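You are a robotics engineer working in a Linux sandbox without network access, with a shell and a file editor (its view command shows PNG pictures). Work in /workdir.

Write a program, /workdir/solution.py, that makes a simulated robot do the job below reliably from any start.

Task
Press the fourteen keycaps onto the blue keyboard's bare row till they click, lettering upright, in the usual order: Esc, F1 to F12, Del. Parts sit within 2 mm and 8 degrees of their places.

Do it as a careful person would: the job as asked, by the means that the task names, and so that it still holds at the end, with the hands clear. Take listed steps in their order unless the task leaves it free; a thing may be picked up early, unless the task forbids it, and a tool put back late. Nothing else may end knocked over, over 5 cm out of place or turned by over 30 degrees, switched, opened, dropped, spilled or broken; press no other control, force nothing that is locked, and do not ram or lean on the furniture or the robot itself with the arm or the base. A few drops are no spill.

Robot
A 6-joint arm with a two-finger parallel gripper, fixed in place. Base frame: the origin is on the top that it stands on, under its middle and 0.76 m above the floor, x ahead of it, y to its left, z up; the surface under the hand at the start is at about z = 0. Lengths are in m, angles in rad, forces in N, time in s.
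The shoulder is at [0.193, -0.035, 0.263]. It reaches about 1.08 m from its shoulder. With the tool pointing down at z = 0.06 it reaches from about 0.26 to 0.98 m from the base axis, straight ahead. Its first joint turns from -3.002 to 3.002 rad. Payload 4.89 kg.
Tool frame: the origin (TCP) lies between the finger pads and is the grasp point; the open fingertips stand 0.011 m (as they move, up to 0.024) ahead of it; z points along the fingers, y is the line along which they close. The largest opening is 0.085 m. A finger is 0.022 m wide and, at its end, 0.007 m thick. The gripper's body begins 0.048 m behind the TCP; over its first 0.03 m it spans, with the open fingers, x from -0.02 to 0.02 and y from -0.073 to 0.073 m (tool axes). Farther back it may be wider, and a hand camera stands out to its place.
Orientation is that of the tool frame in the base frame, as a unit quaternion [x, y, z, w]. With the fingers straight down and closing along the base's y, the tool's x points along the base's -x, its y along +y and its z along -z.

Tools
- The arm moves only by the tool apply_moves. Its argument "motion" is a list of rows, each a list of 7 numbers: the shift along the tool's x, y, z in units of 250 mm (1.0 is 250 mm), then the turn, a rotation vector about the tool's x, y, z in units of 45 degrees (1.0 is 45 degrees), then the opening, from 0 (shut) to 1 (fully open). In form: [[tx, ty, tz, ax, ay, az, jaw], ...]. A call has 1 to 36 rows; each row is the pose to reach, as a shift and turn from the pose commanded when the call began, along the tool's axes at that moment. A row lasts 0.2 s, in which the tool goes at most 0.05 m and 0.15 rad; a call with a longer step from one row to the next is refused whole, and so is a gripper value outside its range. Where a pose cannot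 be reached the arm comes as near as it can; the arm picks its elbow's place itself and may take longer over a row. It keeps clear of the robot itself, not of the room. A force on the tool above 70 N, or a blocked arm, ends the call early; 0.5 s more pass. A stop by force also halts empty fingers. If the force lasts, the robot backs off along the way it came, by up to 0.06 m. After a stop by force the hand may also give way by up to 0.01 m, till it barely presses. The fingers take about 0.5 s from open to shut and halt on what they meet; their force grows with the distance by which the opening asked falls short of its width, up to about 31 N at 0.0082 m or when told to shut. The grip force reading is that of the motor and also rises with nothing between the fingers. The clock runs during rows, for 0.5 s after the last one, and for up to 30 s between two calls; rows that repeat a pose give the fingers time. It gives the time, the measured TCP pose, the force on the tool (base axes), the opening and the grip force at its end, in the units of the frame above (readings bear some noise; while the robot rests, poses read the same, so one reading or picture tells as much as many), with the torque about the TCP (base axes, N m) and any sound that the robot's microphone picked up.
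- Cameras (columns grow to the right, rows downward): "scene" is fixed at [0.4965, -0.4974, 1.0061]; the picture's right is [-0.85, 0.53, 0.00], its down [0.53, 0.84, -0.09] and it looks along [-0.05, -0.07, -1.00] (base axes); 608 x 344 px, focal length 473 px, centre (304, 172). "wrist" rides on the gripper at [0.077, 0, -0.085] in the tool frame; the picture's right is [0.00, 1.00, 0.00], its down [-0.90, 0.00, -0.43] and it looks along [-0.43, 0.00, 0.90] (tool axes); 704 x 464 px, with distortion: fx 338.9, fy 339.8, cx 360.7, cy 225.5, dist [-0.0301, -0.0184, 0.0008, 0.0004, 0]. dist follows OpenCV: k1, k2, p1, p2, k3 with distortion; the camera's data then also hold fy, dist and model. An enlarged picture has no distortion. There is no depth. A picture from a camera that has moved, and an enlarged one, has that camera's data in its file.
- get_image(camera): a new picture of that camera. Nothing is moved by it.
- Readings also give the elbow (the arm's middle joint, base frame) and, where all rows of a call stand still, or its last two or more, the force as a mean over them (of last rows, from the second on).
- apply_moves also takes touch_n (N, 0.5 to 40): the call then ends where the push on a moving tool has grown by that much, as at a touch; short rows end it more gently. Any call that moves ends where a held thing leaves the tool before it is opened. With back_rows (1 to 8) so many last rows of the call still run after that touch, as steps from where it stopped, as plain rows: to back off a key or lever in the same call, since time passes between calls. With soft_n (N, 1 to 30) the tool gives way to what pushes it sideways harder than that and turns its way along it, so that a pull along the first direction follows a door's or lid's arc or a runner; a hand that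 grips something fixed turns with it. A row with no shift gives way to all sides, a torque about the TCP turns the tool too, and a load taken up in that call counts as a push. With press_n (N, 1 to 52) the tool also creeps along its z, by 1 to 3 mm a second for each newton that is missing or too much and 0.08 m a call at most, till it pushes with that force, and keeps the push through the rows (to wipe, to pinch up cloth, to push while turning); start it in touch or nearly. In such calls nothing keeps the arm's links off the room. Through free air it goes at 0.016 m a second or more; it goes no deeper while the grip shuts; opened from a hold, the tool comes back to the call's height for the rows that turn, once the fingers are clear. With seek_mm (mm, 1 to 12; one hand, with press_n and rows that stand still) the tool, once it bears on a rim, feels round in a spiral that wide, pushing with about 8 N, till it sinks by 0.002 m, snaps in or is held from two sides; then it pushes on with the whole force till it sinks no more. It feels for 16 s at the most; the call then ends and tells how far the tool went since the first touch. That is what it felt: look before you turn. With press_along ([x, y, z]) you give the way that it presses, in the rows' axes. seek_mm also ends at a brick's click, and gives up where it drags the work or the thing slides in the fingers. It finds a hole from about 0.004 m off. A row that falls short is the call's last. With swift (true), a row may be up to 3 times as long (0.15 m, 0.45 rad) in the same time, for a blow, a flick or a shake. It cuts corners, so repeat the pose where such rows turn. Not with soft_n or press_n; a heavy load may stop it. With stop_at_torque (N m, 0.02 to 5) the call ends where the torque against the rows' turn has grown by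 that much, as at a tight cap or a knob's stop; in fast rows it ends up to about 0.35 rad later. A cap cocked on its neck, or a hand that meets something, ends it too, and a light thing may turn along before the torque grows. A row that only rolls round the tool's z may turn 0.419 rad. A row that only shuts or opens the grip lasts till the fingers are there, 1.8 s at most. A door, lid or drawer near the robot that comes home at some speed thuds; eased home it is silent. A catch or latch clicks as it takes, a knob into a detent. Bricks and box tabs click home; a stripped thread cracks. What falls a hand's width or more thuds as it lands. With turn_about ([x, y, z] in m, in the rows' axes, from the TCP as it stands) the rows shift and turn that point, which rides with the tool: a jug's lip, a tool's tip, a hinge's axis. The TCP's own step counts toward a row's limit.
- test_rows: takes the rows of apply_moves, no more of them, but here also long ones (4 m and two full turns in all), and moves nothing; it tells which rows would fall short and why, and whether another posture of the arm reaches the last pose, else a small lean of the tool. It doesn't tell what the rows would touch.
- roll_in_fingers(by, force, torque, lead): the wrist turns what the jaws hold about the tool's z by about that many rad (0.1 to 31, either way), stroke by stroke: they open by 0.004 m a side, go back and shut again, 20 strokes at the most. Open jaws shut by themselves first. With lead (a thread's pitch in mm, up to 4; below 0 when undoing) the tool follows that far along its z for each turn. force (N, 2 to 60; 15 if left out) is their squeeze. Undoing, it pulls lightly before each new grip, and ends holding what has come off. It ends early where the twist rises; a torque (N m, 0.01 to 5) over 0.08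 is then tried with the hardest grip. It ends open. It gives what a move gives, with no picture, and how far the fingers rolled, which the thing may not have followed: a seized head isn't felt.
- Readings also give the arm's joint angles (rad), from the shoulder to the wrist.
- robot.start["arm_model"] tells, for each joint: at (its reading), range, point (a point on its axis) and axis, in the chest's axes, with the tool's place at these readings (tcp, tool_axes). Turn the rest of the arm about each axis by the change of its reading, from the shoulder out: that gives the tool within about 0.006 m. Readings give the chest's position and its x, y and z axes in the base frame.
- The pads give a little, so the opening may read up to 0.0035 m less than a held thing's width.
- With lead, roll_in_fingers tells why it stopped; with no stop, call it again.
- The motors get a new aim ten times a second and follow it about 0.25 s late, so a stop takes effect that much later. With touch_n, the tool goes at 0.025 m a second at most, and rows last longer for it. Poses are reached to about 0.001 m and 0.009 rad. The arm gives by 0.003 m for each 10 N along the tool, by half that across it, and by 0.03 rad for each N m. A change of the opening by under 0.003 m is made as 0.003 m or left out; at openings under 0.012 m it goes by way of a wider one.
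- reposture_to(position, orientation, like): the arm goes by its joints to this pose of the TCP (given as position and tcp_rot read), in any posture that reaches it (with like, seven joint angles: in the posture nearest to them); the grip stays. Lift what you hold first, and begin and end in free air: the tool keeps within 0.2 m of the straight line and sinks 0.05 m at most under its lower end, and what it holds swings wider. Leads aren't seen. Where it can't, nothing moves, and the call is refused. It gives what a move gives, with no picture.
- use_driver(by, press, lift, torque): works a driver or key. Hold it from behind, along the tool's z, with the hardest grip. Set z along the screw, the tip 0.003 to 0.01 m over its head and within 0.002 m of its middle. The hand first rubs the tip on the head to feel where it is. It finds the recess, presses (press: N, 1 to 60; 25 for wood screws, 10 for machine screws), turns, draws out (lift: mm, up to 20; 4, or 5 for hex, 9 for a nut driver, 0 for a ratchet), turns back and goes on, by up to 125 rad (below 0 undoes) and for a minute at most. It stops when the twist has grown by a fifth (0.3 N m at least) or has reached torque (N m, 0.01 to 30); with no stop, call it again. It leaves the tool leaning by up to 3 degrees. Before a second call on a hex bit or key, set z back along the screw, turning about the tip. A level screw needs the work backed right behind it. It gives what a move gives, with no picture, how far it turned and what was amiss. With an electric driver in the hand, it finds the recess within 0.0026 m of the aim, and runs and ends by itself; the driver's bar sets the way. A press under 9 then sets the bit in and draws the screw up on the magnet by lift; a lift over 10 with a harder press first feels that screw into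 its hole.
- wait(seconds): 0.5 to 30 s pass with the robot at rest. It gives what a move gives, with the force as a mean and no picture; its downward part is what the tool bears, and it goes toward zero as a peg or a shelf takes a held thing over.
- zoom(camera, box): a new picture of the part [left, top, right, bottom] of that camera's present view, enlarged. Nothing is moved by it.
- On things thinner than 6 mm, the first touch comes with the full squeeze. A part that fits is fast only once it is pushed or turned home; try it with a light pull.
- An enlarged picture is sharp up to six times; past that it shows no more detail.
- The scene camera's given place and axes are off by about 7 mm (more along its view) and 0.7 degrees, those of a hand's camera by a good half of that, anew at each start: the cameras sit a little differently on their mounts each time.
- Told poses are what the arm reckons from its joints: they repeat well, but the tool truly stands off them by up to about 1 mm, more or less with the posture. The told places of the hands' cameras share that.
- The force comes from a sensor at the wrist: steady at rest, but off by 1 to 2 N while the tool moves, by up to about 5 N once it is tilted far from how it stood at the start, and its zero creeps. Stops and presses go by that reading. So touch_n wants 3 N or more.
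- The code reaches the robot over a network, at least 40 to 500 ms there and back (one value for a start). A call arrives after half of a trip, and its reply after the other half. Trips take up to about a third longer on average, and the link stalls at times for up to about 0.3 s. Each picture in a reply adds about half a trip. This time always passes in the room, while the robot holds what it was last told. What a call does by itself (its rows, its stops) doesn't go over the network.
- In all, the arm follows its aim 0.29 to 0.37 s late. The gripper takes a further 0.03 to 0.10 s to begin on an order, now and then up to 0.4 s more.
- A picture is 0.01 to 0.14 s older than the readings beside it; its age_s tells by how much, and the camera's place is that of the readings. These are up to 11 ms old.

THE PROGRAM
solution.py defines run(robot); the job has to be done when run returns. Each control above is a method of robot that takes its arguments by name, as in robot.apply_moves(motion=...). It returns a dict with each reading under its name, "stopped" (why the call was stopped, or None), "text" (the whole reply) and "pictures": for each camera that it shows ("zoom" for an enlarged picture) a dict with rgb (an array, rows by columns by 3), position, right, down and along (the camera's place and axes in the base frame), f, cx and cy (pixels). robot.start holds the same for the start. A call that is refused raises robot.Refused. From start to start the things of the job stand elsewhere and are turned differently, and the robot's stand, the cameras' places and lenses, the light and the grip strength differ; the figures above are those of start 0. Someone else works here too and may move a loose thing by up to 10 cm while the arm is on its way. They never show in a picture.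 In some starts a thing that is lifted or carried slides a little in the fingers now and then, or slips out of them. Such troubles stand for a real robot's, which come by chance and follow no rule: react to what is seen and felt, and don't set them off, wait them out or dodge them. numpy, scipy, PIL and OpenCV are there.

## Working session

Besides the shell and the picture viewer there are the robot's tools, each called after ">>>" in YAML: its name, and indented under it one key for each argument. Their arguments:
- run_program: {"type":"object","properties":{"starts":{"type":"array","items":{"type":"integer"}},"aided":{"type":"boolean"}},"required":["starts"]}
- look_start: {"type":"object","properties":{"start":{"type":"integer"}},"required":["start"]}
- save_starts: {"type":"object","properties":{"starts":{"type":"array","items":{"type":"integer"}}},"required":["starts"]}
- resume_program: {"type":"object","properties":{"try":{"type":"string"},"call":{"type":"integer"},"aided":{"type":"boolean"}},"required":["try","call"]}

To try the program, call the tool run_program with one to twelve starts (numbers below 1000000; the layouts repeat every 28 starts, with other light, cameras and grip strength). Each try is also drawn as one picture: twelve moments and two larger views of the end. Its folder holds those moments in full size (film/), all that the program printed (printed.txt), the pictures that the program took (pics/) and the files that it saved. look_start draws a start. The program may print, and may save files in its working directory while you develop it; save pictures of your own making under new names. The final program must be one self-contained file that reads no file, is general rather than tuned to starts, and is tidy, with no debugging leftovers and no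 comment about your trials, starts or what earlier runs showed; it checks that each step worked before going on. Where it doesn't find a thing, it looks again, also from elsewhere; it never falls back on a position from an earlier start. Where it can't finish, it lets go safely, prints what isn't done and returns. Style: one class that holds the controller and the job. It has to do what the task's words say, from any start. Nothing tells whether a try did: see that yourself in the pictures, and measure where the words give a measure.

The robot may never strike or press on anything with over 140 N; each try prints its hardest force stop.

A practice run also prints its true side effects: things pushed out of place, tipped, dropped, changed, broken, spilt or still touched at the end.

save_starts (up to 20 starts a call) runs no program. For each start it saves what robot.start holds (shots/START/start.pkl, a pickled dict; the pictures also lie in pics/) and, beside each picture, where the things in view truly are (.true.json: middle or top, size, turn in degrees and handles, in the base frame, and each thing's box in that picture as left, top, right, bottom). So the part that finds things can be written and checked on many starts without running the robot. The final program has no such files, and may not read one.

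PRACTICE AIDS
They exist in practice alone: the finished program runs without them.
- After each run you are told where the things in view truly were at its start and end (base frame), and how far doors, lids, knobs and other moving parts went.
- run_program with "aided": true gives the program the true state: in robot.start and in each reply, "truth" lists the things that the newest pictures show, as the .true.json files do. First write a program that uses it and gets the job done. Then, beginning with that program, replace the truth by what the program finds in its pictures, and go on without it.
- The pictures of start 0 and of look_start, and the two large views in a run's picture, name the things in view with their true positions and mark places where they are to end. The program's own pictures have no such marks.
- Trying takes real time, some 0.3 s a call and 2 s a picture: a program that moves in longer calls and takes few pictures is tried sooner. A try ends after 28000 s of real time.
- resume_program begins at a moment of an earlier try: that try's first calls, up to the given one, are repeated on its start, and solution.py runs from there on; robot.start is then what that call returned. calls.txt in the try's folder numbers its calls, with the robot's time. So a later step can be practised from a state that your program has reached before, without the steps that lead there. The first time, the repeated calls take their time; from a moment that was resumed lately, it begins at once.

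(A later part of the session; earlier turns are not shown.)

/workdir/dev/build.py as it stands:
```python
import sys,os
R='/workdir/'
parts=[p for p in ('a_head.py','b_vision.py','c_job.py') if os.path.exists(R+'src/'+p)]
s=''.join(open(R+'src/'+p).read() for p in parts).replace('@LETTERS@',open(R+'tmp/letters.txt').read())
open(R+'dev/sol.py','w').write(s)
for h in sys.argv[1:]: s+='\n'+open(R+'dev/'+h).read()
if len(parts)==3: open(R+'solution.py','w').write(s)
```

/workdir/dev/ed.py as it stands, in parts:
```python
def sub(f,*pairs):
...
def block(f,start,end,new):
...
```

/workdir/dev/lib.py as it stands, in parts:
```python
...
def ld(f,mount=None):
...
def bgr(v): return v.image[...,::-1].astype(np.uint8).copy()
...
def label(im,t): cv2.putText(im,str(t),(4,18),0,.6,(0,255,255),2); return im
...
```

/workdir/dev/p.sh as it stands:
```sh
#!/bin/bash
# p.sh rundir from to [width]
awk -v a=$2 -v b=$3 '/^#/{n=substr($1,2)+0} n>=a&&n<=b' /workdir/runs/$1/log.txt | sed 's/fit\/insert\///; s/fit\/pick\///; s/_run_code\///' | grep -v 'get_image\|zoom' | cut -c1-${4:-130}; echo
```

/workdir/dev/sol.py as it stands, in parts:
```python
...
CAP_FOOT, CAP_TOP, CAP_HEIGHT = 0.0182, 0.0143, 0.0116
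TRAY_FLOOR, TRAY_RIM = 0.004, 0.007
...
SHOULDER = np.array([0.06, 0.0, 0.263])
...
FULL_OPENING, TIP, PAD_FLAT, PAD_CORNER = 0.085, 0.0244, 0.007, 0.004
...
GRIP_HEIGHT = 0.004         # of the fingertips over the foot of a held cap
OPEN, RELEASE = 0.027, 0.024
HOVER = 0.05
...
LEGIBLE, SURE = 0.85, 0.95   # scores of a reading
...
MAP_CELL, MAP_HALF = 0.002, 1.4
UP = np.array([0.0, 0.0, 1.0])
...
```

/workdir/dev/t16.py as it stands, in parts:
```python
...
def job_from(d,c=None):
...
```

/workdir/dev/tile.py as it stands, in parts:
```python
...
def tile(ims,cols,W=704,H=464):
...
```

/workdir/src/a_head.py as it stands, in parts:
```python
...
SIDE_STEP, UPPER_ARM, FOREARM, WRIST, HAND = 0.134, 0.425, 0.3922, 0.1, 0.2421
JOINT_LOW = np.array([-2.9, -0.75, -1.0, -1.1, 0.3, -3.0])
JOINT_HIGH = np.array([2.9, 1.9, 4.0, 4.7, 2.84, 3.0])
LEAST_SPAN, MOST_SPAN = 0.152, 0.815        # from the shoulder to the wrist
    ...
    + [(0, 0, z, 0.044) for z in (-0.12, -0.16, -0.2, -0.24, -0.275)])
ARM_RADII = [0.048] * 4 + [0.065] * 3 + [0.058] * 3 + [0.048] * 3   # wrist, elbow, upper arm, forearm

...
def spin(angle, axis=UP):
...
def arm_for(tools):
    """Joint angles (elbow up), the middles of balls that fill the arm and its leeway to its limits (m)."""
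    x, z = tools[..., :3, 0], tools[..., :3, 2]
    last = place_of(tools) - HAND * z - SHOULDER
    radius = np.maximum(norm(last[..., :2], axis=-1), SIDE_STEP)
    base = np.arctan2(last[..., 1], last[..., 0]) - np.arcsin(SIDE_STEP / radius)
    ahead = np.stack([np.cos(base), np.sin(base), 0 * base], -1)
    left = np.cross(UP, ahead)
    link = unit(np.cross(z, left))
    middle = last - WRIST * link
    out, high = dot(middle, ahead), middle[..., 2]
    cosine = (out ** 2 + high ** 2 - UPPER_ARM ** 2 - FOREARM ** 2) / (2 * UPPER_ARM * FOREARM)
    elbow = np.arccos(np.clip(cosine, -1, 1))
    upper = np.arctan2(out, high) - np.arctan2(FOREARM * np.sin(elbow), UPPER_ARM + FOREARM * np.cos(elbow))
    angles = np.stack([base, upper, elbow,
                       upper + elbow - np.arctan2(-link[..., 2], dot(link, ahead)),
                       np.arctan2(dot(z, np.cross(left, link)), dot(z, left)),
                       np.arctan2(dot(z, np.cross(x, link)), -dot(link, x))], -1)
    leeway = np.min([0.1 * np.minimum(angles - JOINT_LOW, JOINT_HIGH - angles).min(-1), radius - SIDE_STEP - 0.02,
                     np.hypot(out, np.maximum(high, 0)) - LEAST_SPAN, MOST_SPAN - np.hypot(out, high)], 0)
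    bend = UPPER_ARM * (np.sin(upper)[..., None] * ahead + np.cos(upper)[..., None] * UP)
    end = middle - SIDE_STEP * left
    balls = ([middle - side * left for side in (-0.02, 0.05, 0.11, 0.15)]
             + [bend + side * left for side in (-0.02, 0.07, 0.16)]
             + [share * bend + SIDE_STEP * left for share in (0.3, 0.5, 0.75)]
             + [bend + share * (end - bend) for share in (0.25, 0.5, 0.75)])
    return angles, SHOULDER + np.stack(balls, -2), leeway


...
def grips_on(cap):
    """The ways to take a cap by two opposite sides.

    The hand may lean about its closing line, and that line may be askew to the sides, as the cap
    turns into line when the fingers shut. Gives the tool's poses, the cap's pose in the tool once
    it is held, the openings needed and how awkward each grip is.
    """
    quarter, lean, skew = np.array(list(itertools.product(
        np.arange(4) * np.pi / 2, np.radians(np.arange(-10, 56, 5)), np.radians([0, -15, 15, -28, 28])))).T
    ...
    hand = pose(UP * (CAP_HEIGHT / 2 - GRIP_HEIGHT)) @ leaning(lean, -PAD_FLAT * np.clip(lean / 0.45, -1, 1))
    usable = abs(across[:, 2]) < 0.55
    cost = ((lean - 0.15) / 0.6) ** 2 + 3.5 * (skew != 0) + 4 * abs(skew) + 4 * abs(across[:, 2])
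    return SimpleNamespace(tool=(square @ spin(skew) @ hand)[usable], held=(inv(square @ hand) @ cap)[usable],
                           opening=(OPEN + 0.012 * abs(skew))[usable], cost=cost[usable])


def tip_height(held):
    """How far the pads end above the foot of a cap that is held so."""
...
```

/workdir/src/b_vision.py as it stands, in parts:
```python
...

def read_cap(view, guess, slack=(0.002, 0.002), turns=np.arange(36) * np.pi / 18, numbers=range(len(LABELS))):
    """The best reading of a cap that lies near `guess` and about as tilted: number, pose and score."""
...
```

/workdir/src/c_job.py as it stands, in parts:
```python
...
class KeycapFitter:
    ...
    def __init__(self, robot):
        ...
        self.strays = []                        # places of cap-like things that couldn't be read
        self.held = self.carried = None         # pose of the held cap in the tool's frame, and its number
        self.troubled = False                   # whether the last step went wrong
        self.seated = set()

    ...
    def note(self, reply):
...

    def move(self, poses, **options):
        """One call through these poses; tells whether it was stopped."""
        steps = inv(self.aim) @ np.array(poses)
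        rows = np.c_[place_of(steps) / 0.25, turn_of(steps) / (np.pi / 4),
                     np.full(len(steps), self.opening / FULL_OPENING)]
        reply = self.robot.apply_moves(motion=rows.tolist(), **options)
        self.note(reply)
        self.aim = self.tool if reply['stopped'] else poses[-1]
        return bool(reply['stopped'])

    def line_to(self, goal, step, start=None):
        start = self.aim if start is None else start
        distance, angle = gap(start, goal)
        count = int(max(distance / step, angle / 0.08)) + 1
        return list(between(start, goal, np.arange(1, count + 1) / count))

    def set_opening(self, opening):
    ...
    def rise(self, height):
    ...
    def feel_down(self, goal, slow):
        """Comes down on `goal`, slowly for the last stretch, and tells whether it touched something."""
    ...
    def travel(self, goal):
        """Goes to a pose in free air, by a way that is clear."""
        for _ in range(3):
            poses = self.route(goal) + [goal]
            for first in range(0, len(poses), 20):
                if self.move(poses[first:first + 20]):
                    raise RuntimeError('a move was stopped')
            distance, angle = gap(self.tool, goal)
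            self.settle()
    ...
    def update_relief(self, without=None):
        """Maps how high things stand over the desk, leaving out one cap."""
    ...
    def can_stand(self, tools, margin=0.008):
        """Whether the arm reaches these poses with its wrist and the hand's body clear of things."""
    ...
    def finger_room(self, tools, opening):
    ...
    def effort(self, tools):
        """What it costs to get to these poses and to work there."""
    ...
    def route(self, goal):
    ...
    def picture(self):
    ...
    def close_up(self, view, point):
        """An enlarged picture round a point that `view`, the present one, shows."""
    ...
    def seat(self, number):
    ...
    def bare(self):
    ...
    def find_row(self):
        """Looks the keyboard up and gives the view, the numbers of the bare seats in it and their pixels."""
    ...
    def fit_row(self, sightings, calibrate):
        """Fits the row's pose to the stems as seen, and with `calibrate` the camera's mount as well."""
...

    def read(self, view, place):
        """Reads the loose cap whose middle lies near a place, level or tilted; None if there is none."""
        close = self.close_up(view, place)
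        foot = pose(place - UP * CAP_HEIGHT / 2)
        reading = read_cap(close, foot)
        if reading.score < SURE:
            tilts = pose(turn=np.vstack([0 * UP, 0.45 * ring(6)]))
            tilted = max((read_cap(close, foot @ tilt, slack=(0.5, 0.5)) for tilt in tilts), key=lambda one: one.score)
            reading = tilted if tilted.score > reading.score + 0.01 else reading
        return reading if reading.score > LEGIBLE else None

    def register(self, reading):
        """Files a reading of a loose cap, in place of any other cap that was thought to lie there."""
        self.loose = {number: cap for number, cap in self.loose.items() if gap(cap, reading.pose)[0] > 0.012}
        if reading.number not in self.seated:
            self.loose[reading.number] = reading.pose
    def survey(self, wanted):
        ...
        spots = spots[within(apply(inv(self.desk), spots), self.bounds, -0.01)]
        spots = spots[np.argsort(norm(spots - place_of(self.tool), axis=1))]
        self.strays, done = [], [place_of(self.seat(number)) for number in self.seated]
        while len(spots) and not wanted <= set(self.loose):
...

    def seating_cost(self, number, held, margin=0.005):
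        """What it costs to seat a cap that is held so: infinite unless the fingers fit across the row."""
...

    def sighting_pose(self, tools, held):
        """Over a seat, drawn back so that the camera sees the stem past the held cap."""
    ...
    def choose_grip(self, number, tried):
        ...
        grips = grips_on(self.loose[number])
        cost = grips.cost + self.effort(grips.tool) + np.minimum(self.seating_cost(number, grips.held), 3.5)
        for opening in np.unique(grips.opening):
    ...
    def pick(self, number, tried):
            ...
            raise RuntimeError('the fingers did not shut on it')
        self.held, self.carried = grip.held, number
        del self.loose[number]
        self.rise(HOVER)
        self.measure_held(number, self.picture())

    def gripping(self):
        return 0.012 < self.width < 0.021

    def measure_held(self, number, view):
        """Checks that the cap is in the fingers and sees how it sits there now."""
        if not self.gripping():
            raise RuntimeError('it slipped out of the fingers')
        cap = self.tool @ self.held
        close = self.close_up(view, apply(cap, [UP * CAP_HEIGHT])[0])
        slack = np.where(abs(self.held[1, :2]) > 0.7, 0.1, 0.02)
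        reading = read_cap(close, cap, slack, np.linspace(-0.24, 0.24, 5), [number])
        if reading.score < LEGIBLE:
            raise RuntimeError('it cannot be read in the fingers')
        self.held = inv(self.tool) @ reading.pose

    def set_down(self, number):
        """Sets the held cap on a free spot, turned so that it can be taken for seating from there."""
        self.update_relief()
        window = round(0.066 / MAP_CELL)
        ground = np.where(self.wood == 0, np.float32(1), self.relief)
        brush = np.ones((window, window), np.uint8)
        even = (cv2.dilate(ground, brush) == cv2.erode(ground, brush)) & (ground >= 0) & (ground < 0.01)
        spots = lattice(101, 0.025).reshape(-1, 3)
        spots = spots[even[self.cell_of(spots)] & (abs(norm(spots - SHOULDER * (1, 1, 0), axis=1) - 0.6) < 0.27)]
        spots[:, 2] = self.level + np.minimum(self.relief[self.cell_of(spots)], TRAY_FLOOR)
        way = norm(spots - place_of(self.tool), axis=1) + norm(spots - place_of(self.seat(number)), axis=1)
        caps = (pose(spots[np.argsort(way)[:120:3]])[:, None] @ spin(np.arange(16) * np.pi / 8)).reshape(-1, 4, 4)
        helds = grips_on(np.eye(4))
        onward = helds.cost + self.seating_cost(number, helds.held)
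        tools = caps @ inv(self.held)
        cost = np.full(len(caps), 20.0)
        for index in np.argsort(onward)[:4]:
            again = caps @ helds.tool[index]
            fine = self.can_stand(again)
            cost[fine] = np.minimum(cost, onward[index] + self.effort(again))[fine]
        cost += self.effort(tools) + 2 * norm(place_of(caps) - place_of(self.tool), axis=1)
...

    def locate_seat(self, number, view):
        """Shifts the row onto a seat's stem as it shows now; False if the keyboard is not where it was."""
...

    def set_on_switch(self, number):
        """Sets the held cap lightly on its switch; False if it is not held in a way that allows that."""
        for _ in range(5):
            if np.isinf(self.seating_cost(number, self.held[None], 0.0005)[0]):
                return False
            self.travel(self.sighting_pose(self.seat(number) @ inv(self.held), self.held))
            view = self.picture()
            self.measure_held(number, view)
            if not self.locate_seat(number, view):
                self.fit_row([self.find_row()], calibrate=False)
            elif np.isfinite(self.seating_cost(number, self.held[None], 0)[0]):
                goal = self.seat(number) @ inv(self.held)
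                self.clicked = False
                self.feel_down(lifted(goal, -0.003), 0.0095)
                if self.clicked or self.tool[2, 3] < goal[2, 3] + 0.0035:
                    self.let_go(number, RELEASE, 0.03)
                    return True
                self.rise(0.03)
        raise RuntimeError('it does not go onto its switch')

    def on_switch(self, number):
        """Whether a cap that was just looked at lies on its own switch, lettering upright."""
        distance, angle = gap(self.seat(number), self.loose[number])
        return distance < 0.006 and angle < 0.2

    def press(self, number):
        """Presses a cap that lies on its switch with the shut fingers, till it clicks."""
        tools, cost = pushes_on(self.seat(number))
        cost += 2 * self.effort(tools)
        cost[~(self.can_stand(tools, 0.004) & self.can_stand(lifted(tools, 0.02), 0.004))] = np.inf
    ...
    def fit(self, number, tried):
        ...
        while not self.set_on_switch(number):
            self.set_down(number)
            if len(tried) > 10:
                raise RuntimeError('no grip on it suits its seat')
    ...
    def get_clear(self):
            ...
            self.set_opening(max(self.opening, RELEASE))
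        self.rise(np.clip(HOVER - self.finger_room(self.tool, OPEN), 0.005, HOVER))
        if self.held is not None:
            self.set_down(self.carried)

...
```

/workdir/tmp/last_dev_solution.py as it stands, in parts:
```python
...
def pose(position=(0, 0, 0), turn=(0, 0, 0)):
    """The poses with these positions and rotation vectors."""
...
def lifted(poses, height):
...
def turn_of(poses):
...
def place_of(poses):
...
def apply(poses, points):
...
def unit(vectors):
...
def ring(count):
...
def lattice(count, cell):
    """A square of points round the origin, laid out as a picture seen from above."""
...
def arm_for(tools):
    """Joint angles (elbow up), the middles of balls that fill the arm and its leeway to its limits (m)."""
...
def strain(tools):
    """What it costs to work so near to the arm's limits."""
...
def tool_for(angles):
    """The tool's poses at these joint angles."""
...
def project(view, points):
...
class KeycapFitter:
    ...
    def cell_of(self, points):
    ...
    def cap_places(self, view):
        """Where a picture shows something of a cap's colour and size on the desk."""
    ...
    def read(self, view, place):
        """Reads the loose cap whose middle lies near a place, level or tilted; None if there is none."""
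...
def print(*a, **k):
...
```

View /workdir/runs/020_start18/film.png

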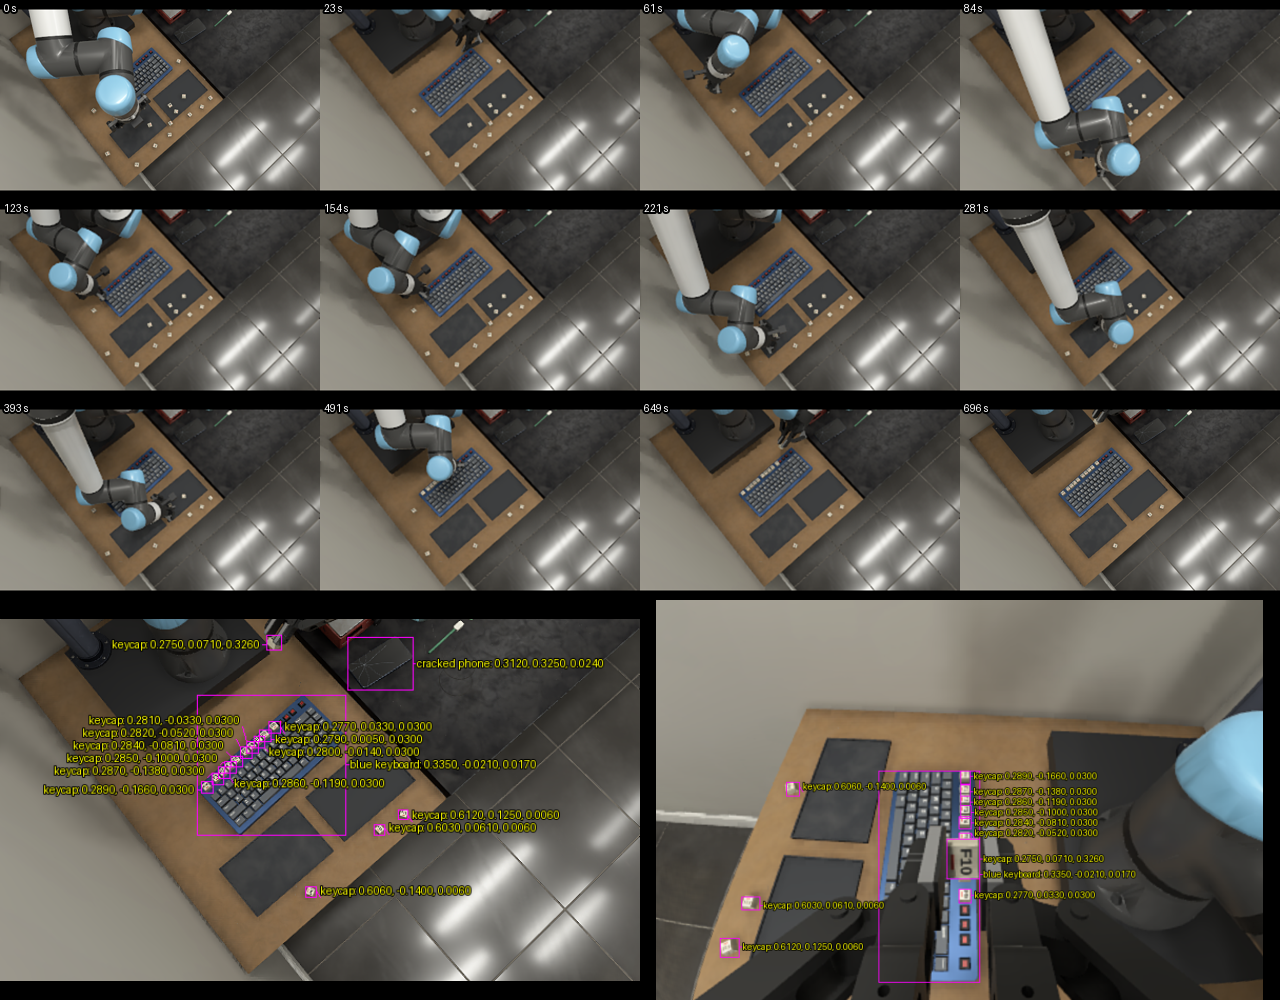

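```bash
cd /workdir/dev; cat > t18.py <<'E'
from t16 import *
j=job_from('020_start18',373)
t=tool_for(np.array([-0.43,1.03,2.29,4.14,2.16,-2.65])); t[:3,3]=(.5199,-.2136,.0345)
a,b,l=arm_for(t); print(a,l); print(np.c_[b*1e3,apply(inv(j.row),b)[:,:2]*1e3,np.array(ARM_RADII)*1e3, j.relief[j.cell_of(b)]*1e3])
E
python3 t18.py; grep -l 'blocked' ../runs/0*/log.txt; cd ..;  python3 dev/rep.py 020_start13 | cut -c1-200; dev/p.sh 020_start13 20 125 | grep 'look_at\|read\|!!' | cut -c1-100
```

```text
[-0.44  1.02  2.3   4.15  2.16 -2.65] 0.03456717510119232
[[ 388.95   16.86   98.54   34.22 -111.11   48.     33.  ]
 [ 359.43  -46.61   98.54  -27.42  -77.94   48.     33.  ]
 [ 334.13 -101.01   98.54  -80.26  -49.51   48.     33.  ]
 [ 317.27 -137.28   98.54 -115.49  -30.56   48.     33.  ]
 [ 380.67 -171.18  484.11 -153.02  -91.88   65.     33.  ]
 [ 418.62  -89.57  484.11  -73.77 -134.52   65.      0.  ]
 [ 456.57   -7.97  484.11    5.48 -177.17   65.      7.  ]
 [ 215.24   75.59  329.33  102.98   58.88   58.      0.  ]
 [ 281.06   44.98  373.56   68.58   -5.04   58.     18.3 ]
 [ 363.33    6.72  428.83   25.58  -84.95   58.     33.  ]
 [ 372.83 -145.48  387.72 -126.91  -85.55   48.     33.  ]
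 [ 356.56 -137.91  291.32 -118.4   -69.75   48.     33.  ]
 [ 340.29 -130.34  194.93 -109.9   -53.94   48.     33.  ]]
../runs/013_start2/log.txt
../runs/020_start13/log.txt
../runs/020_start18/log.txt
== 020_start13
  #59 !! Caps: the arm does not get to its goal
  #69 !! Caps: the arm does not get to its goal
  #109 t196 survey/look_at/travel 2 [ 45.5 253.5 190.8] F [0.8, 0.5, 0.5] w 0.0268 0.0  stopped in row 2: the arm was blocked (upper arm on something outside); the commanded pose is now the measured
  #109 !! Caps: a move was stopped
  #122 !! Esc: the arm does not get to its goal
  #132 !! Esc: the arm does not get to its goal
  #143 !! Esc: the arm does not get to its goal
  #416 !! F7: the fingers did not shut on it
  #421 !! F7: it does not lie where it was thought to
  #644 !! All fourteen caps clicked into place.
  #644 !! calls 644 time 1118.9 cpu 33
  leans 10 10 15 15 20 20* 25 30 5* 35 30 35 55 45 0* 45 45* 40 | push [26, 29, 35, 40, 40, 35, 26, 22, 19, 22, 22, 24, 7, 11] | set z -0.2 2.0 early 0 | top z 0.5 1.8 leans 25
#20 t53 survey/look_at/travel 3 [ 277.7 -172.9  165.9] F [0.6, 0.2, 0.3] w 0.0268 0.0  
  read [353.5  142.17   8.01] F11 0.992 [351.46 136.98   1.91] [ -0.01   0.   -74.97] ERR [-0.54 -1.
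  read [514.6   56.75   8.01] F1 0.991 [511.21  54.21   1.8 ] [ -0.01  -0.02 126.5 ] ERR [ 3.21  3.2
#24 t57 survey/look_at/travel 10 [ 368.7 -162.5  166.7] F [0.6, 0.0, 0.4] w 0.0268 0.0  
  read [ 318.99 -302.91    8.01] F7 0.998 [ 318.82 -303.72   -0.61] [   0.      0.   -112.71] ERR [-
  read [ 361.   -277.23    8.01] F12 0.996 [ 360.71 -275.57    0.43] [  0.     0.   -19.17] ERR [-0.
#28 t61 survey/look_at/travel 6 [291.2 -72.4 144.4] F [1.3, 0.3, 1.1] w 0.0268 0.0  
#30 t64 survey/look_at/travel 7 [ 449.4 -122.9  165.6] F [0.6, 0.0, 0.5] w 0.0268 0.0  
#32 t67 survey/look_at/travel 8 [ 288.8 -250.1  144.9] F [1.4, 0.8, 0.4] w 0.0268 0.2  
#34 t70 survey/look_at/travel 11 [ 528.7 -123.6  166. ] F [0.7, 0.1, 0.5] w 0.0268 0.1  
  read [501.85 -31.79   8.01] F5 0.998 [501.78 -32.85   0.59] [  0.     0.   166.46] ERR [-0.22  0.1
  read [ 534.84 -182.12    8.01] F2 0.998 [ 534.49 -182.04    2.6 ] [ -0.     0.   176.89] ERR [ 0.4
#38 t76 survey/look_at/travel 13 [ 171.4 -149.8  144.4] F [1.6, 0.5, 1.2] w 0.0268 0.1  
#40 t79 survey/look_at/travel 10 [337.   38.3 144.4] F [1.2, -0.1, 1.4] w 0.0268 0.1  
#42 t83 survey/look_at/travel 12 [ 608.7 -124.8  165.8] F [0.7, -0.1, 0.8] w 0.0268 0.0  
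  read [548.2  -76.9    8.01] F8 0.997 [548.2  -77.54   2.66] [  0.     0.   -73.07] ERR [ 0.2   0.4
  read [609.09 -12.6    8.01] F3 0.997 [608.97 -13.08  -1.53] [  0.    -0.   -41.01] ERR [-0.03  0.9
  read [612.17 -72.29   8.01] F9 0.996 [612.23 -72.25  -1.93] [-0.   -0.   80.86] ERR [ 0.23  0.75 -
  read [612.42  96.3    8.01] F4 0.994 [611.53  92.78   1.69] [-0.    0.01 85.44] ERR [-0.47 -1.22  
  read [ 616.18 -114.15    8.01] F6 0.997 [ 616.55 -114.52   -1.53] [   0.     -0.   -146.02] ERR [ 
  read [ 615.15 -186.98    8.01] F10 0.996 [ 614.77 -187.54   -0.43] [ 0.   0.  71.2] ERR [ 0.77  0.
#50 t90 survey/look_at/travel 13 [410.8 156.3 166.1] F [1.0, 0.0, 0.5] w 0.0268 0.0  
#52 t92 survey/look_at/travel 4 [491.8 155.5 166.6] F [0.5, 0.3, 0.4] w 0.0268 0.0  
  read [473.51 210.87   8.01] Del 0.997 [473.39 210.05  -0.42] [  0.     0.   173.52] ERR [-0.61  0.
#55 t98 survey/look_at/travel 20 [ 328.  -142.2  238.5] F [0.7, 0.0, 0.9] w 0.0268 0.0  
#56 t103 survey/look_at/travel 20 [  49.3 -149.3  192.9] F [0.8, 0.1, 0.9] w 0.0268 0.0  
#57 t105 survey/look_at/travel 7 [  19.2 -112.1  181.9] F [0.5, 0.1, 1.1] w 0.0268 0.0  
#58 t106 survey/look_at/travel 3 [  19.3 -112.1  181.9] F [0.5, 0.1, 1.0] w 0.0268 0.1  
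#59 t107 survey/look_at/travel 3 [  19.3 -112.1  181.9] F [0.6, 0.1, 0.9] w 0.0268 0.1  
!! Caps: the arm does not get to its goal
#62 t115 survey/look_at/travel 20 [ 102.7 -138.9  155.9] F [1.0, 0.3, 1.2] w 0.0268 0.0  
#63 t117 survey/look_at/travel 8 [ 131.3 -149.   144.5] F [1.3, 0.3, 1.5] w 0.0268 0.1  
#65 t120 survey/look_at/travel 6 [ 170.7 -190.   144.6] F [1.1, 0.4, 1.0] w 0.0268 0.1  
#67 t123 survey/look_at/travel 11 [  79.9 -124.2  144.9] F [0.8, 0.0, 1.2] w 0.0268 0.0  
#68 t124 survey/look_at/travel 4 [  79.8 -124.4  144.9] F [1.0, 0.2, 1.2] w 0.0268 0.0  
#69 t125 survey/look_at/travel 4 [  79.8 -124.4  144.9] F [0.8, 0.3, 1.3] w 0.0268 0.1  
!! Caps: the arm does not get to its goal
#72 t131 survey/look_at/travel 11 [ 170.1 -150.   144.2] F [1.3, 0.8, 0.9] w 0.0268 0.0  
#74 t133 survey/look_at/travel 3 [ 211.1 -190.6  143.8] F [1.2, 0.5, 1.1] w 0.0268 0.0  
#76 t136 survey/look_at/travel 5 [ 208.  -201.5  166.8] F [0.6, 0.4, 0.2] w 0.0268 0.0  
#78 t139 survey/look_at/travel 8 [  24.6 -132.6  195.9] F [1.2, 0.3, 1.3] w 0.0268 0.1  
  read [-223.28   29.81    8.01] None
#81 t143 survey/look_at/travel 9 [ 237.  -172.   166.2] F [0.2, 0.1, 0.3] w 0.0268 0.1  
  read [353.9  141.22   8.01] F11 0.989 [351.54 137.06   1.65] [ -0.01   0.   -74.95] ERR [-0.46 -0.
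#84 t146 survey/look_at/travel 7 [ 247.3 -240.9  167.1] F [0.6, 0.3, 0.3] w 0.0268 0.1  
#86 t149 survey/look_at/travel 6 [ 329.2 -162.5  166.6] F [0.7, 0.1, 0.3] w 0.0268 0.1  
  read [ 319.59 -302.58    8.01] F7 0.998 [ 319.29 -303.21   -0.6 ] [   0.      0.   -112.72] ERR [ 
#89 t155 survey/look_at/travel 20 [  69.3 -269.6  197. ] F [0.7, 0.2, 0.4] w 0.0268 0.0  
#90 t158 survey/look_at/travel 10 [ -39.8 -232.2  210.7] F [1.2, 0.3, 0.5] w 0.0268 0.1  
#92 t163 survey/look_at/travel 20 [ 324.4 -162.2  238.3] F [0.5, 0.0, 0.1] w 0.0268 0.2  
#93 t168 survey/look_at/travel 19 [226.2 211.4 195.4] F [1.0, 0.5, -0.2] w 0.0268 0.1  
#95 t172 survey/look_at/travel 14 [ 409.9 -122.8  166.5] F [0.6, 0.6, 0.6] w 0.0268 0.0  
  read [ 361.07 -277.61    8.01] F12 0.994 [ 361.17 -274.65    1.18] [  0.01  -0.   -19.14] ERR [0.1
#98 t177 survey/look_at/travel 11 [293.6 128.1 144.6] F [0.9, 0.0, 1.6] w 0.0268 0.1  
#100 t179 survey/look_at/travel 4 [373.4  87.  144.3] F [1.1, 0.4, 1.4] w 0.0268 0.1  
#102 t183 survey/look_at/travel 13 [ 391.9 -247.   166.7] F [0.3, 0.2, 0.1] w 0.0268 0.1  
#104 t186 survey/look_at/travel 6 [ 432.7 -127.3  166.7] F [0.7, -0.3, -0.2] w 0.0268 0.0  
#106 t188 survey/look_at/travel 3 [473.8 -88.3 166.4] F [0.4, 0.0, 0.0] w 0.0268 0.1  
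#108 t194 survey/look_at/travel 20 [ 59.6 257.5 190.5] F [1.4, 0.7, 0.7] w 0.0268 0.1  
#109 t196 survey/look_at/travel 2 [ 45.5 253.5 190.8] F [0.8, 0.5, 0.5] w 0.0268 0.0  stopped in row
!! Caps: a move was stopped
#112 t203 survey/look_at/travel 18 [134.4 228.7 144.5] F [0.7, 0.7, 0.3] w 0.0268 0.1  
#114 t206 survey/look_at/travel 5 [156.7 234.2 166.7] F [0.3, 0.0, -0.1] w 0.0268 0.0  
#116 t208 survey/look_at/travel 4 [236.8 232.9 165.9] F [0.2, 0.1, -0.1] w 0.0268 0.1  
#118 t213 survey/look_at/travel 20 [350.1 -95.5 238.6] F [0.6, 0.2, 0.4] w 0.0268 0.0  
#119 t218 survey/look_at/travel 20 [ 110.4 -155.1  199.4] F [0.6, -0.1, 1.2] w 0.0268 0.0  
#120 t220 survey/look_at/travel 11 [  65.3 -119.9  186. ] F [0.9, -0.1, 0.9] w 0.0268 0.1  
#121 t222 survey/look_at/travel 5 [  65.3 -120.   186. ] F [0.7, -0.1, 0.8] w 0.0268 0.2  
#122 t223 survey/look_at/travel 5 [  65.3 -120.   186. ] F [0.8, 0.0, 1.0] w 0.0268 0.1  
!! Esc: the arm does not get to its goal
#125 t230 survey/look_at/travel 20 [ 150.3 -144.   153.9] F [0.8, 0.5, 1.0] w 0.0268 0.1  
```

```bash
cd /workdir/dev; cat > t19.py <<'E'
from t16 import *
j=job_from('020_start13',53); ims=[]
for c in (43,51,53):
    v=ld(glob.glob(f'/workdir/runs/020_start13/v{c:04d}*')[0]); im=bgr(v)
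    for p in project(v,j.cap_places(v)) if len(j.cap_places(v)) else []: cv2.circle(im,tuple(map(int,p)),22,(0,255,0),1)
    p=project(v,[(.605,.177,.008)])[0]; print(p); cv2.circle(im,tuple(map(int,p)),26,(0,0,255),1); ims.append(label(cv2.resize(im,(528,348)),c))
cv2.imwrite('o.png',np.hstack(ims))
E
python3 t19.py; cd ..; dev/p.sh 020_start13 405 428 170
```

```text
[710.97 239.13]
[284.29 450.76]
[314.83 372.2 ]
#405 t688 fit/press/push 2 [275.9 -85.7  62.7] F [-0.1, 0.3, 4.3] w 0.0 15.4  
#406 t689 fit/press/push 2 [276.2 -85.9  62.6] F [-0.3, 0.9, 10.5] w 0.0 14.9  
#407 t691 fit/press/push 2 [276.2 -86.1  62.1] F [0.6, -0.1, 13.3] w 0.0 14.9  
#408 t692 fit/press/push 2 [275.8 -85.9  61.6] F [0.9, 0.0, 21.7] w 0.0 15.5  
#409 t693 fit/press/push 2 [276.1 -85.5  61.3] F [0.0, -0.2, 25.9] w 0.0 14.8 snap 
#410 t695 fit/press/rise 4 [275.5 -85.   86.9] F [-0.2, -0.1, 0.1] w 0.0 20.5  
  grip F7 lean 30 open 27 direct [0.18] room 3.6 q [-0.93  0.65  2.54  3.47  2.02 -2.17]
#411 t700 travel 20 [ 310.9 -247.3   80.8] F [-0.1, 0.2, -0.3] w 0.0268 0.0  
#412 t702 travel 7 [ 321.7 -298.8   79. ] F [-0.1, 0.1, -0.4] w 0.0268 0.0  
  read [ 319.36 -303.35    5.3 ] F7 0.999 [ 318.34 -302.83   -0.28] [  -0.     -0.   -112.71] ERR [-0.66  0.17 -0.28] [-0.   -0.    0.29] tilt 0
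  grip F7 lean 30 open 27 direct [0.18] room 3.8 q [-0.93  0.65  2.54  3.48  2.02 -2.17]
#415 t707 feel_down 9 [ 320.4 -299.1   28.9] F [-0.5, -0.1, -0.7] w 0.0268 0.1  
  touch pick False True [ 0.46 -0.09  0.01] lean 30
#416 t708 set_opening 3 [ 320.4 -299.1   28.9] F [-0.53, 0.02, -0.68] w 0.0 19.8  
!! F7: the fingers did not shut on it
#417 t710 persist/get_clear/set_opening 3 [ 320.4 -299.1   28.8] F [-0.53, 0.01, -0.7] w 0.0239 0.0  
#418 t712 persist/get_clear/rise 5 [ 320.5 -299.    74.7] F [0.0, 0.0, -1.1] w 0.0239 0.0  
  grip F7 lean 35 open 27 direct [0.] room 3.7 q [-0.88  0.71  2.54  3.56  2.1  -2.14]
#419 t714 travel 2 [ 321.3 -297.4   78.4] F [-0.1, 0.0, -1.1] w 0.0268 0.1  
  read [ 318.34 -302.83    5.52] None
!! F7: it does not lie where it was thought to
#422 t716 persist/get_clear/set_opening 3 [ 321.2 -297.5   78.5] F [-0.21, 0.18, -1.03] w 0.0268 0.0  
#423 t718 persist/get_clear/rise 2 [ 321.2 -297.3   83.4] F [0.2, 0.1, -0.7] w 0.0268 0.1  
#424 t720 survey/look_at/travel 6 [ 317.1 -232.6  166. ] F [-0.5, -0.3, -1.2] w 0.0268 0.1  
  read [ 241.82 -258.65    8.01] F7 0.998 [ 241.6  -258.51   -1.4 ] [  -0.      0.   -117.77] ERR [-0.4   0.49 -1.4 ] [-0.   -0.    0.23] tilt 0
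  read [ 360.92 -275.53    8.01] F12 0.996 [ 360.24 -275.51    0.21] [ -0.     0.   -19.26] ERR [-0.76  0.49  0.21] [-0.    0.   -0.26] tilt 0
  grip F7 lean 10 open 27 direct [inf] room 2.6 q [-1.29  0.35  2.58  2.81  1.7  -0.8 ]
#428 t726 travel 19 [ 242.  -259.    77.7] F [0.0, -0.2, 0.0] w 0.0268 0.1  
```

View /workdir/dev/o.png

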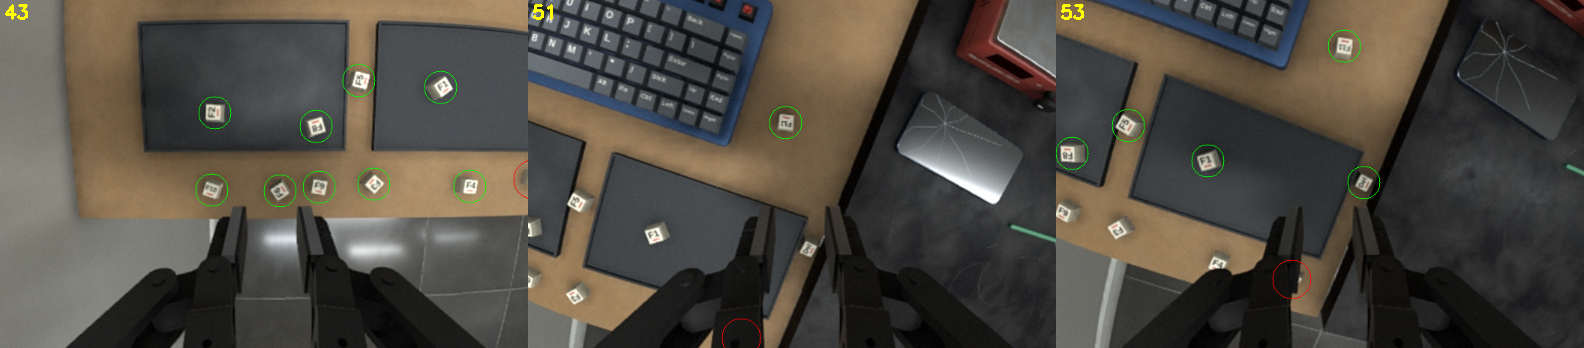

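```bash
cd /workdir/dev; cat ed.py; cp -r ../src ../tmp/src_020; python3 - <<'E'
from ed import *
sub('a_head.py',"JOINT_LOW = np.array([-2.9, -0.75, -1.0, -1.1, 0.3, -3.0])\nJOINT_HIGH = np.array([2.9, 1.9, 4.0, 4.7, 2.84, 3.0])",
"JOINT_LOW = np.array([-2.9, -0.75, -1.0, -1.1, 0.32, -3.055])\nJOINT_HIGH = np.array([2.9, 1.9, 4.0, 4.7, 2.82, 3.055])",
"ARM_RADII = [0.048] * 4 + [0.065] * 3 + [0.058] * 3 + [0.048] * 3   # wrist, elbow, upper arm, forearm",
"ARM_RADII = [0.048] * 3 + [0.065] * 4 + [0.058] * 3 + [0.052] * 3   # wrist, forearm's ends, upper arm, forearm",
"[middle - side * left for side in (-0.02, 0.05, 0.11, 0.15)]","[middle - side * left for side in (-0.02, 0.03, 0.08, SIDE_STEP)]",
"[0.1 * np.minimum(angles","[0.2 * np.minimum(angles",
"""    usable = abs(across[:, 2]) < 0.55
    cost = ((lean - 0.15) / 0.6) ** 2 + 3.5 * (skew != 0) + 4 * abs(skew) + 4 * abs(across[:, 2])
    return SimpleNamespace(tool=(square @ spin(skew) @ hand)[usable], held=(inv(square @ hand) @ cap)[usable],
""","""    held = inv(square @ hand) @ cap
    usable = abs(across[:, 2]) < 0.55
    cost = ((lean_of(held) - 0.15) / 0.6) ** 2 + 3.5 * (skew != 0) + 4 * abs(skew) + 4 * abs(across[:, 2])
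    return SimpleNamespace(tool=(square @ spin(skew) @ hand)[usable], held=held[usable],
""",
"def tip_height(held):",'''def lean_of(held):
    """How far the hand leans against a cap that is held so; above zero its camera is over the cap."""
    return np.arctan2(held[..., 0, 2], -held[..., 2, 2])


def tip_height(held):''')
E
python3 build.py; python3 - <<'E'
from lib import *
g=grips_on(np.eye(4)); print(np.degrees(lean_of(g.held))[:70:5], np.degrees(np.arcsin(g.tool[:70:5,2,0])))
E
```

```text
def sub(f,*pairs):
    p='/workdir/src/'+f; s=open(p).read()
    for a,b in zip(pairs[::2],pairs[1::2]):
        assert s.count(a)==1,(s.count(a),a); s=s.replace(a,b)
    open(p,'w').write(s)
def block(f,start,end,new):
    p='/workdir/src/'+f; s=open(p).read(); a=s.index(start); b=s.index(end,a+1) if end else len(s)
    open(p,'w').write(s[:a]+new+s[b:])
[-10.  -5.   0.   5.  10.  15.  20.  25.  30.  35.  40.  45.  50.  55.] [-10.  -5.   0.   5.  10.  15.  20.  25.  30.  35.  40.  45.  50.  55.]
```

```bash
cd /workdir/dev; cat > t20.py <<'E'
import glob,re,numpy as np
np.set_printoptions(precision=2,suppress=True,linewidth=200)
nums=lambda s:[float(x) for x in re.findall(r'-?\d+\.?\d*(?:e-?\d+)?',s)]
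R=[]
for d in sorted(glob.glob('/workdir/runs/017*')+glob.glob('/workdir/runs/019*')+glob.glob('/workdir/runs/020*')):
    L=open(d+'/log.txt').read().split('\n'); first=None
    for l in L:
        if l.startswith('#') and ' w ' in l: w=float(l.split(' w ')[1].split()[0])*1e3; c=int(l.split()[0][1:])
        if l.startswith('  grip'): first=None; lean=float(l.split()[3])
        if l.startswith('  held'):
            v=np.r_[nums(l.split('vs plan')[1])[:6],w,float(l.split()[2]),nums(l.split('ERR')[1])[2]]
            if first is None: first=v
            else: R.append([int(d.split('runs/')[1][:3]),int(d.split('start')[1]),c,lean,*(v-first)])
R=np.array(R); print(len(R),R[:,4:].std(0),np.median(abs(R[:,4:]),0))
print(R[(np.linalg.norm(R[:,4:7],axis=1)>1.2)|(np.linalg.norm(R[:,7:10],axis=1)>2)|(abs(R[:,10])>.6)])
E
python3 t20.py
```

```text
189 [0.8  0.37 1.43 0.11 1.51 0.36 0.28 0.01 1.19] [0.31 0.25 0.28 0.04 0.28 0.12 0.   0.   0.42]
[[ 17.    12.    53.    25.    -0.11  -0.28  -3.     0.06   1.18  -0.54  -0.8   -0.01  -1.1 ]
 [ 17.    12.   142.    15.    -1.64   0.45  10.87  -0.24  -0.25   0.02   1.6    0.    -0.33]
 [ 17.    12.   175.    15.    -0.49  -0.26   8.15   0.09  -2.35   1.     1.6    0.     0.95]
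 [ 17.    12.   242.    40.    -0.9    0.94   9.14  -0.03   0.28   2.     1.2    0.    -0.56]
 [ 17.    12.   406.     0.    -1.45  -0.3   -1.03   0.03   0.71   0.2   -0.4   -0.01   0.69]
 [ 17.     3.    73.    45.     1.07   0.26   2.14   0.09  -3.12   0.1    0.    -0.04   2.09]
 [ 17.     4.    73.    20.     0.45  -0.24   1.52  -0.06  -0.38   0.16   0.     0.     1.46]
 [ 17.     4.   181.    55.    -0.72   0.04  -1.35   0.02   2.12   0.16   0.    -0.03  -1.73]
 [ 17.     4.   399.    50.     0.24   1.35   5.5   -0.19  -2.14   0.8    0.6   -0.     0.61]
 [ 17.     4.   436.    25.    -0.29  -0.53  -1.04  -0.08   1.71   0.31  -0.7   -0.     1.26]
 [ 19.    12.   143.   -40.     1.35   0.31   0.09   0.25  -0.26   0.18   0.     0.03   0.73]
 [ 19.    12.   189.    -5.    -1.35  -0.51   0.28  -0.02   0.71   0.04   0.    -0.    -1.04]
 [ 19.    12.   297.     0.    -1.33  -0.41  -1.46   0.06   0.67  -0.18   0.     0.01  -0.84]
 [ 19.    12.   387.     0.    -1.42  -0.23  -0.74  -0.06   0.66  -0.04   0.     0.01   0.16]
 [ 19.    12.   392.     0.    -1.13  -0.47  -0.92  -0.06   0.5   -0.06   0.     0.01   0.07]
 [ 19.     4.   137.    15.     1.33  -0.09  -1.15  -0.06  -3.46  -0.73  -0.2   -0.     1.58]
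 [ 19.     4.   342.    55.    -1.25  -0.66  -1.56  -0.02   2.18   0.39   0.    -0.02  -0.82]
 [ 19.     4.   366.    50.    -0.93  -0.11  -1.51  -0.01   1.93   0.09  -0.5   -0.02  -1.88]
 [ 19.     4.   393.    40.     0.46  -0.49  -1.62   0.01   0.59   0.67  -1.    -0.     0.62]
 [ 19.     4.   510.    30.     1.14  -0.75  -0.8   -0.01  -1.83  -0.86   0.    -0.08  -1.28]
 [ 19.     4.   564.   -20.     3.42  -0.3   -0.17  -0.35   0.1   -0.03  -0.7   -0.01   2.23]
 [ 19.     4.   569.   -20.     3.42  -0.28  -0.34  -0.43  -0.24   0.18  -0.7   -0.01   1.78]
 [ 19.     4.   574.   -20.     2.74  -0.46  -0.41  -0.34  -0.61   0.13  -0.7   -0.01   1.29]
 [ 20.    13.   365.    25.    -0.04  -0.05   1.23  -0.08  -0.92   0.14   0.    -0.     1.23]
 [ 20.    13.   479.    30.    -0.2   -0.1    1.47  -0.03  -1.09   0.12   0.    -0.     1.11]
 [ 20.    13.   590.    45.     0.     0.34  -2.26  -0.01   0.47   0.95  -0.8   -0.     0.29]
 [ 20.    17.   142.    10.     0.6    0.89   0.76   0.    -0.59   0.03   0.     0.    -0.24]
 [ 20.    17.   194.    10.     0.88   0.39  -0.83  -0.11  -1.44  -0.41   0.    -0.    -0.2 ]
 [ 20.    17.   349.   -10.     1.13   0.95  -0.11  -0.1   -0.81  -0.11   0.    -0.    -0.45]
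 [ 20.    17.   658.    15.     1.13   0.4   -0.24  -0.14  -0.82  -1.14   0.    -0.     0.53]
 [ 20.    18.   284.    35.     0.84   0.62   0.64  -0.01  -0.89   0.05   0.    -0.     0.11]
 [ 20.    18.   389.    45.     3.1    0.16   2.8   -0.07  -9.86   0.66  -0.9   -0.05   7.95]
 [ 20.    18.   394.    45.     5.46   0.09   4.42  -0.11 -15.86   1.61  -1.1   -0.05  10.85]]
```

```bash
cd /workdir/dev; python3 - <<'E'
from ed import *
block('c_job.py',"    def move(self, poses","    def line_to",'''    def move(self, poses, **options):
        """Goes through these poses and tells whether the arm was stopped."""
        for first in range(0, len(poses), 20):
            part = np.array(poses[first:first + 20])
            steps = inv(self.aim) @ part
            rows = np.c_[place_of(steps) / 0.25, turn_of(steps) / (np.pi / 4),
                         np.full(len(steps), self.opening / FULL_OPENING)]
            reply = self.robot.apply_moves(motion=rows.tolist(), **options)
            self.note(reply)
            self.aim = self.tool if reply['stopped'] else part[-1]
            if reply['stopped']:
                return True
        return False

''')
sub('c_job.py',"""            poses = self.route(goal) + [goal]
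            for first in range(0, len(poses), 20):
                if self.move(poses[first:first + 20]):
                    raise RuntimeError('a move was stopped')
""","""            if self.move(self.route(goal) + [goal]):
                raise RuntimeError('a move was stopped')
""",
"""        self.held = self.carried = None         # pose of the held cap in the tool's frame, and its number
""","""        self.held = self.carried = None         # pose of the held cap in the tool's frame, and its number
        self.hold_width = None                  # the opening of a grip, as long as it is fit for seating
""")
block('c_job.py',"    def read(self, view","    def register",'''    def read(self, view, place):
        """Reads the loose cap whose middle lies near a place, level or tilted; None if there is none."""
        close = self.close_up(view, place)
        guesses = pose(place, np.vstack([0 * UP, 0.45 * ring(6), 0.85 * ring(8)])) @ pose(-UP * CAP_HEIGHT / 2)
        reading = read_cap(close, guesses[0])
        if reading.score < SURE:
            tilted = max((read_cap(close, guess, slack=(0.5, 0.5)) for guess in guesses), key=lambda one: one.score)
            if tilted.score > max(reading.score + 0.01, LEGIBLE):
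                return tilted
        votes = np.sign(self.wood[self.cell_of(place_of(reading.pose) + 0.017 * ring(12))]).mean()
        if abs(votes) > 0.6:
            reading.pose = drawn_to(close, reading.pose, self.level + TRAY_FLOOR * (votes < 0))
        return reading if reading.score > LEGIBLE else None

''')
sub('b_vision.py',"def read_cap(view",'''def drawn_to(view, cap, height):
    """A reading is least sure along the line of sight: draws it toward a likely height of the cap's foot."""
    ray = apply(cap, [UP * CAP_HEIGHT])[0] - place_of(view.pose)
    miss = height - cap[2, 3]
    return pose(0.7 * miss * ray / ray[2]) @ cap if abs(miss) < 0.0035 else cap


def read_cap(view''')
sub('c_job.py',"""        spots = spots[np.argsort(norm(spots - place_of(self.tool), axis=1))]
""","""        spots = spots[(spots - SHOULDER) @ unit((self.middle - SHOULDER) * (1, 1, 0)) > 0.15]
        spots = spots[np.argsort(norm(spots - place_of(self.tool), axis=1))]
""")
block('c_job.py',"    def seating_cost","    def sighting_pose",'''    def seating(self, number, held, margin=0.005):
        """The tool's poses that seat caps held so, and their costs, which are infinite unless the fingers
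        fit across the row. Where the wrist's turn is at its end, a cap may go on a little askew."""
        twists = np.array([0, -0.05, 0.05])
        tools = self.seat(number) @ spin(twists)[:, None] @ inv(held)
        fits = (abs(held[:, 1, 1]) > 0.97) & (abs(tip_height(held) - GRIP_HEIGHT - 0.0008) < 0.0035)
        fits = np.tile(fits, (len(twists), 1))
        for poses in (tools, self.sighting_pose(tools, held)):
            fits[fits] = self.can_stand(poses[fits], margin)
        cost = np.where(fits, strain(tools) + 30 * abs(twists)[:, None] + 6 * np.maximum(-lean_of(held), 0), np.inf)
        return tools[cost.argmin(0), np.arange(len(held))], cost.min(0)

''')
sub('c_job.py',"np.minimum(self.seating_cost(number, grips.held), 3.5)","np.minimum(self.seating(number, grips.held)[1], 3.5)")
block('c_job.py',"        self.held, self.carried = grip.held, number","    def locate_seat",'''        self.held, self.carried = grip.held, number
        level = self.loose.pop(number)[2, 2] > np.cos(0.1)
        self.rise(HOVER)
        self.hold_width = self.width if level else None
        self.check_hold(self.picture())

    def gripping(self):
        return 0.012 < self.width < 0.021

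    def check_hold(self, view):
        """Sees how the cap sits in the fingers now. If it has slid, the grip is no longer fit for seating;
        as its sides taper, that shows in the opening too."""
        if not self.gripping():
            raise RuntimeError('it slipped out of the fingers')
        if self.hold_width is None:
            return
        cap = self.tool @ self.held
        close = self.close_up(view, apply(cap, [UP * CAP_HEIGHT])[0])
        slack = np.where(abs(self.held[1, :2]) > 0.7, 0.1, 0.02)
        reading = read_cap(close, cap, slack, np.linspace(-0.24, 0.24, 5), [self.carried])
        if (reading.score < LEGIBLE or abs(self.width - self.hold_width) > 0.00065
                or abs(reading.pose[2, 3] - cap[2, 3]) > 0.0035 or reading.pose[:3, 2] @ cap[:3, 2] < np.cos(0.12)):
            self.hold_width = None
        else:
            self.held = inv(self.tool) @ drawn_to(close, reading.pose, cap[2, 3])

    def free_spots(self):
        """Points on the desk and on the trays round which the ground is known to be even and bare."""
        self.update_relief()
        window = round(0.066 / MAP_CELL)
        ground = np.where(self.wood == 0, np.float32(1), self.relief)
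        brush = np.ones((window, window), np.uint8)
        even = (cv2.dilate(ground, brush) == cv2.erode(ground, brush)) & (ground >= 0) & (ground < 0.01)
        spots = lattice(101, 0.025).reshape(-1, 3)
        spots = spots[even[self.cell_of(spots)] & (abs(norm(spots - SHOULDER * (1, 1, 0), axis=1) - 0.6) < 0.27)]
        spots[:, 2] = self.level + np.minimum(self.relief[self.cell_of(spots)], TRAY_FLOOR)
        return spots

    def set_down(self):
        """Sets the held cap on a free spot, as upright as the hand can, and turned so that it can be
        taken for seating from there."""
        spots = self.free_spots()
        way = norm(spots - place_of(self.tool), axis=1) + norm(spots - place_of(self.seat(self.carried)), axis=1)
        caps = (pose(spots[np.argsort(way)[:120:3]])[:, None] @ spin(np.arange(16) * np.pi / 8)).reshape(-1, 4, 4)
        grips = grips_on(np.eye(4))
        seating = grips.cost + self.seating(self.carried, grips.held)[1]
        onward = np.full(len(caps), 20.0)
        for index in np.argsort(seating)[:4]:
            again = caps @ grips.tool[index]
            fine = self.can_stand(again)
            onward[fine] = np.minimum(onward, seating[index] + self.effort(again))[fine]
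        lean, middle = lean_of(self.held), apply(self.held, [UP * CAP_HEIGHT / 2])
        tilts = np.unique(lean - np.clip(lean, [-0.75, -0.5, -0.2], [1.0, 0.7, 0.35]))
        helds = pose(middle, np.outer(tilts, (0, 1, 0))) @ pose(-middle) @ self.held
        tools = caps @ inv(helds)[:, None]
        cost = onward + 20 * abs(tilts)[:, None] + self.effort(tools) + 2 * norm(place_of(caps - self.tool), axis=1)
        cost[~(self.can_stand(tools, 0.004) & self.can_stand(lifted(tools, HOVER), 0.004))] = np.inf
        if not np.isfinite(cost).any():
            raise RuntimeError('there is no free spot to set it down')
        tilt, spot = np.unravel_index(cost.argmin(), cost.shape)
        self.held = helds[tilt]
        self.travel(lifted(tools[tilt, spot], HOVER))
        self.feel_down(lifted(tools[tilt, spot], -0.004), 0.012)
        self.let_go(OPEN + 0.005, HOVER)
        self.loose[self.carried] = caps[spot]

    def let_go(self, opening, height):
        if not self.gripping():
            raise RuntimeError('it slipped out of the fingers')
        self.loose[self.carried], self.held = self.tool @ self.held, None
        self.set_opening(opening)
        self.rise(height)

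''')
block('c_job.py',"    def set_on_switch","    def press(self",'''    def set_on_switch(self, number):
        """Sets the held cap lightly on its switch; False if it is not held in a way that allows that."""
        sighted = False
        for _ in range(10):
            (goal,), (cost,) = self.seating(number, self.held[None], 0.0005)
            if self.hold_width is None or np.isinf(cost):
                return False
            if sighted:
                self.clicked = sighted = False
                self.feel_down(lifted(goal, -0.003), 0.0095)
                if self.clicked or self.tool[2, 3] < goal[2, 3] + 0.0035:
                    self.let_go(RELEASE, 0.03)
                    return True
                self.rise(0.03)
                continue
            self.travel(self.sighting_pose(goal, self.held))
            view = self.picture()
            self.check_hold(view)
            sighted = self.locate_seat(number, view)
            if not sighted and self.hold_width:
                self.fit_row([self.find_row()], calibrate=False)
        raise RuntimeError('it does not go onto its switch')

    def on_switch(self, number):
        """Whether a cap that was just looked at lies on its own switch, lettering upright."""
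        off = inv(self.seat(number)) @ self.loose[number]
        return norm(place_of(off)) < 0.006 and norm(turn_of(off)) < 0.2 and abs(turn_of(off)[2]) < 0.11

''')
sub('c_job.py',"""            self.set_down(number)
            if len""","""            self.set_down()
            if len""",
"""        self.rise(np.clip(HOVER - self.finger_room(self.tool, OPEN), 0.005, HOVER))
        if self.held is not None:
            self.set_down(self.carried)""","""        self.rise(np.clip(HOVER - self.finger_room(self.tool, OPEN), 0, HOVER))
        if self.held is not None:
            self.set_down()""")
E
python3 build.py; python3 - <<'E'
from lib import *
h=grips_on(np.eye(4)).held[50]; l=lean_of(h); m=apply(h,[UP*CAP_HEIGHT/2]); print(l, lean_of(pose(m,np.outer([0.3],(0,1,0)))@pose(-m)@h))
E
```

```text
0.6981317007977318 [0.4]
```

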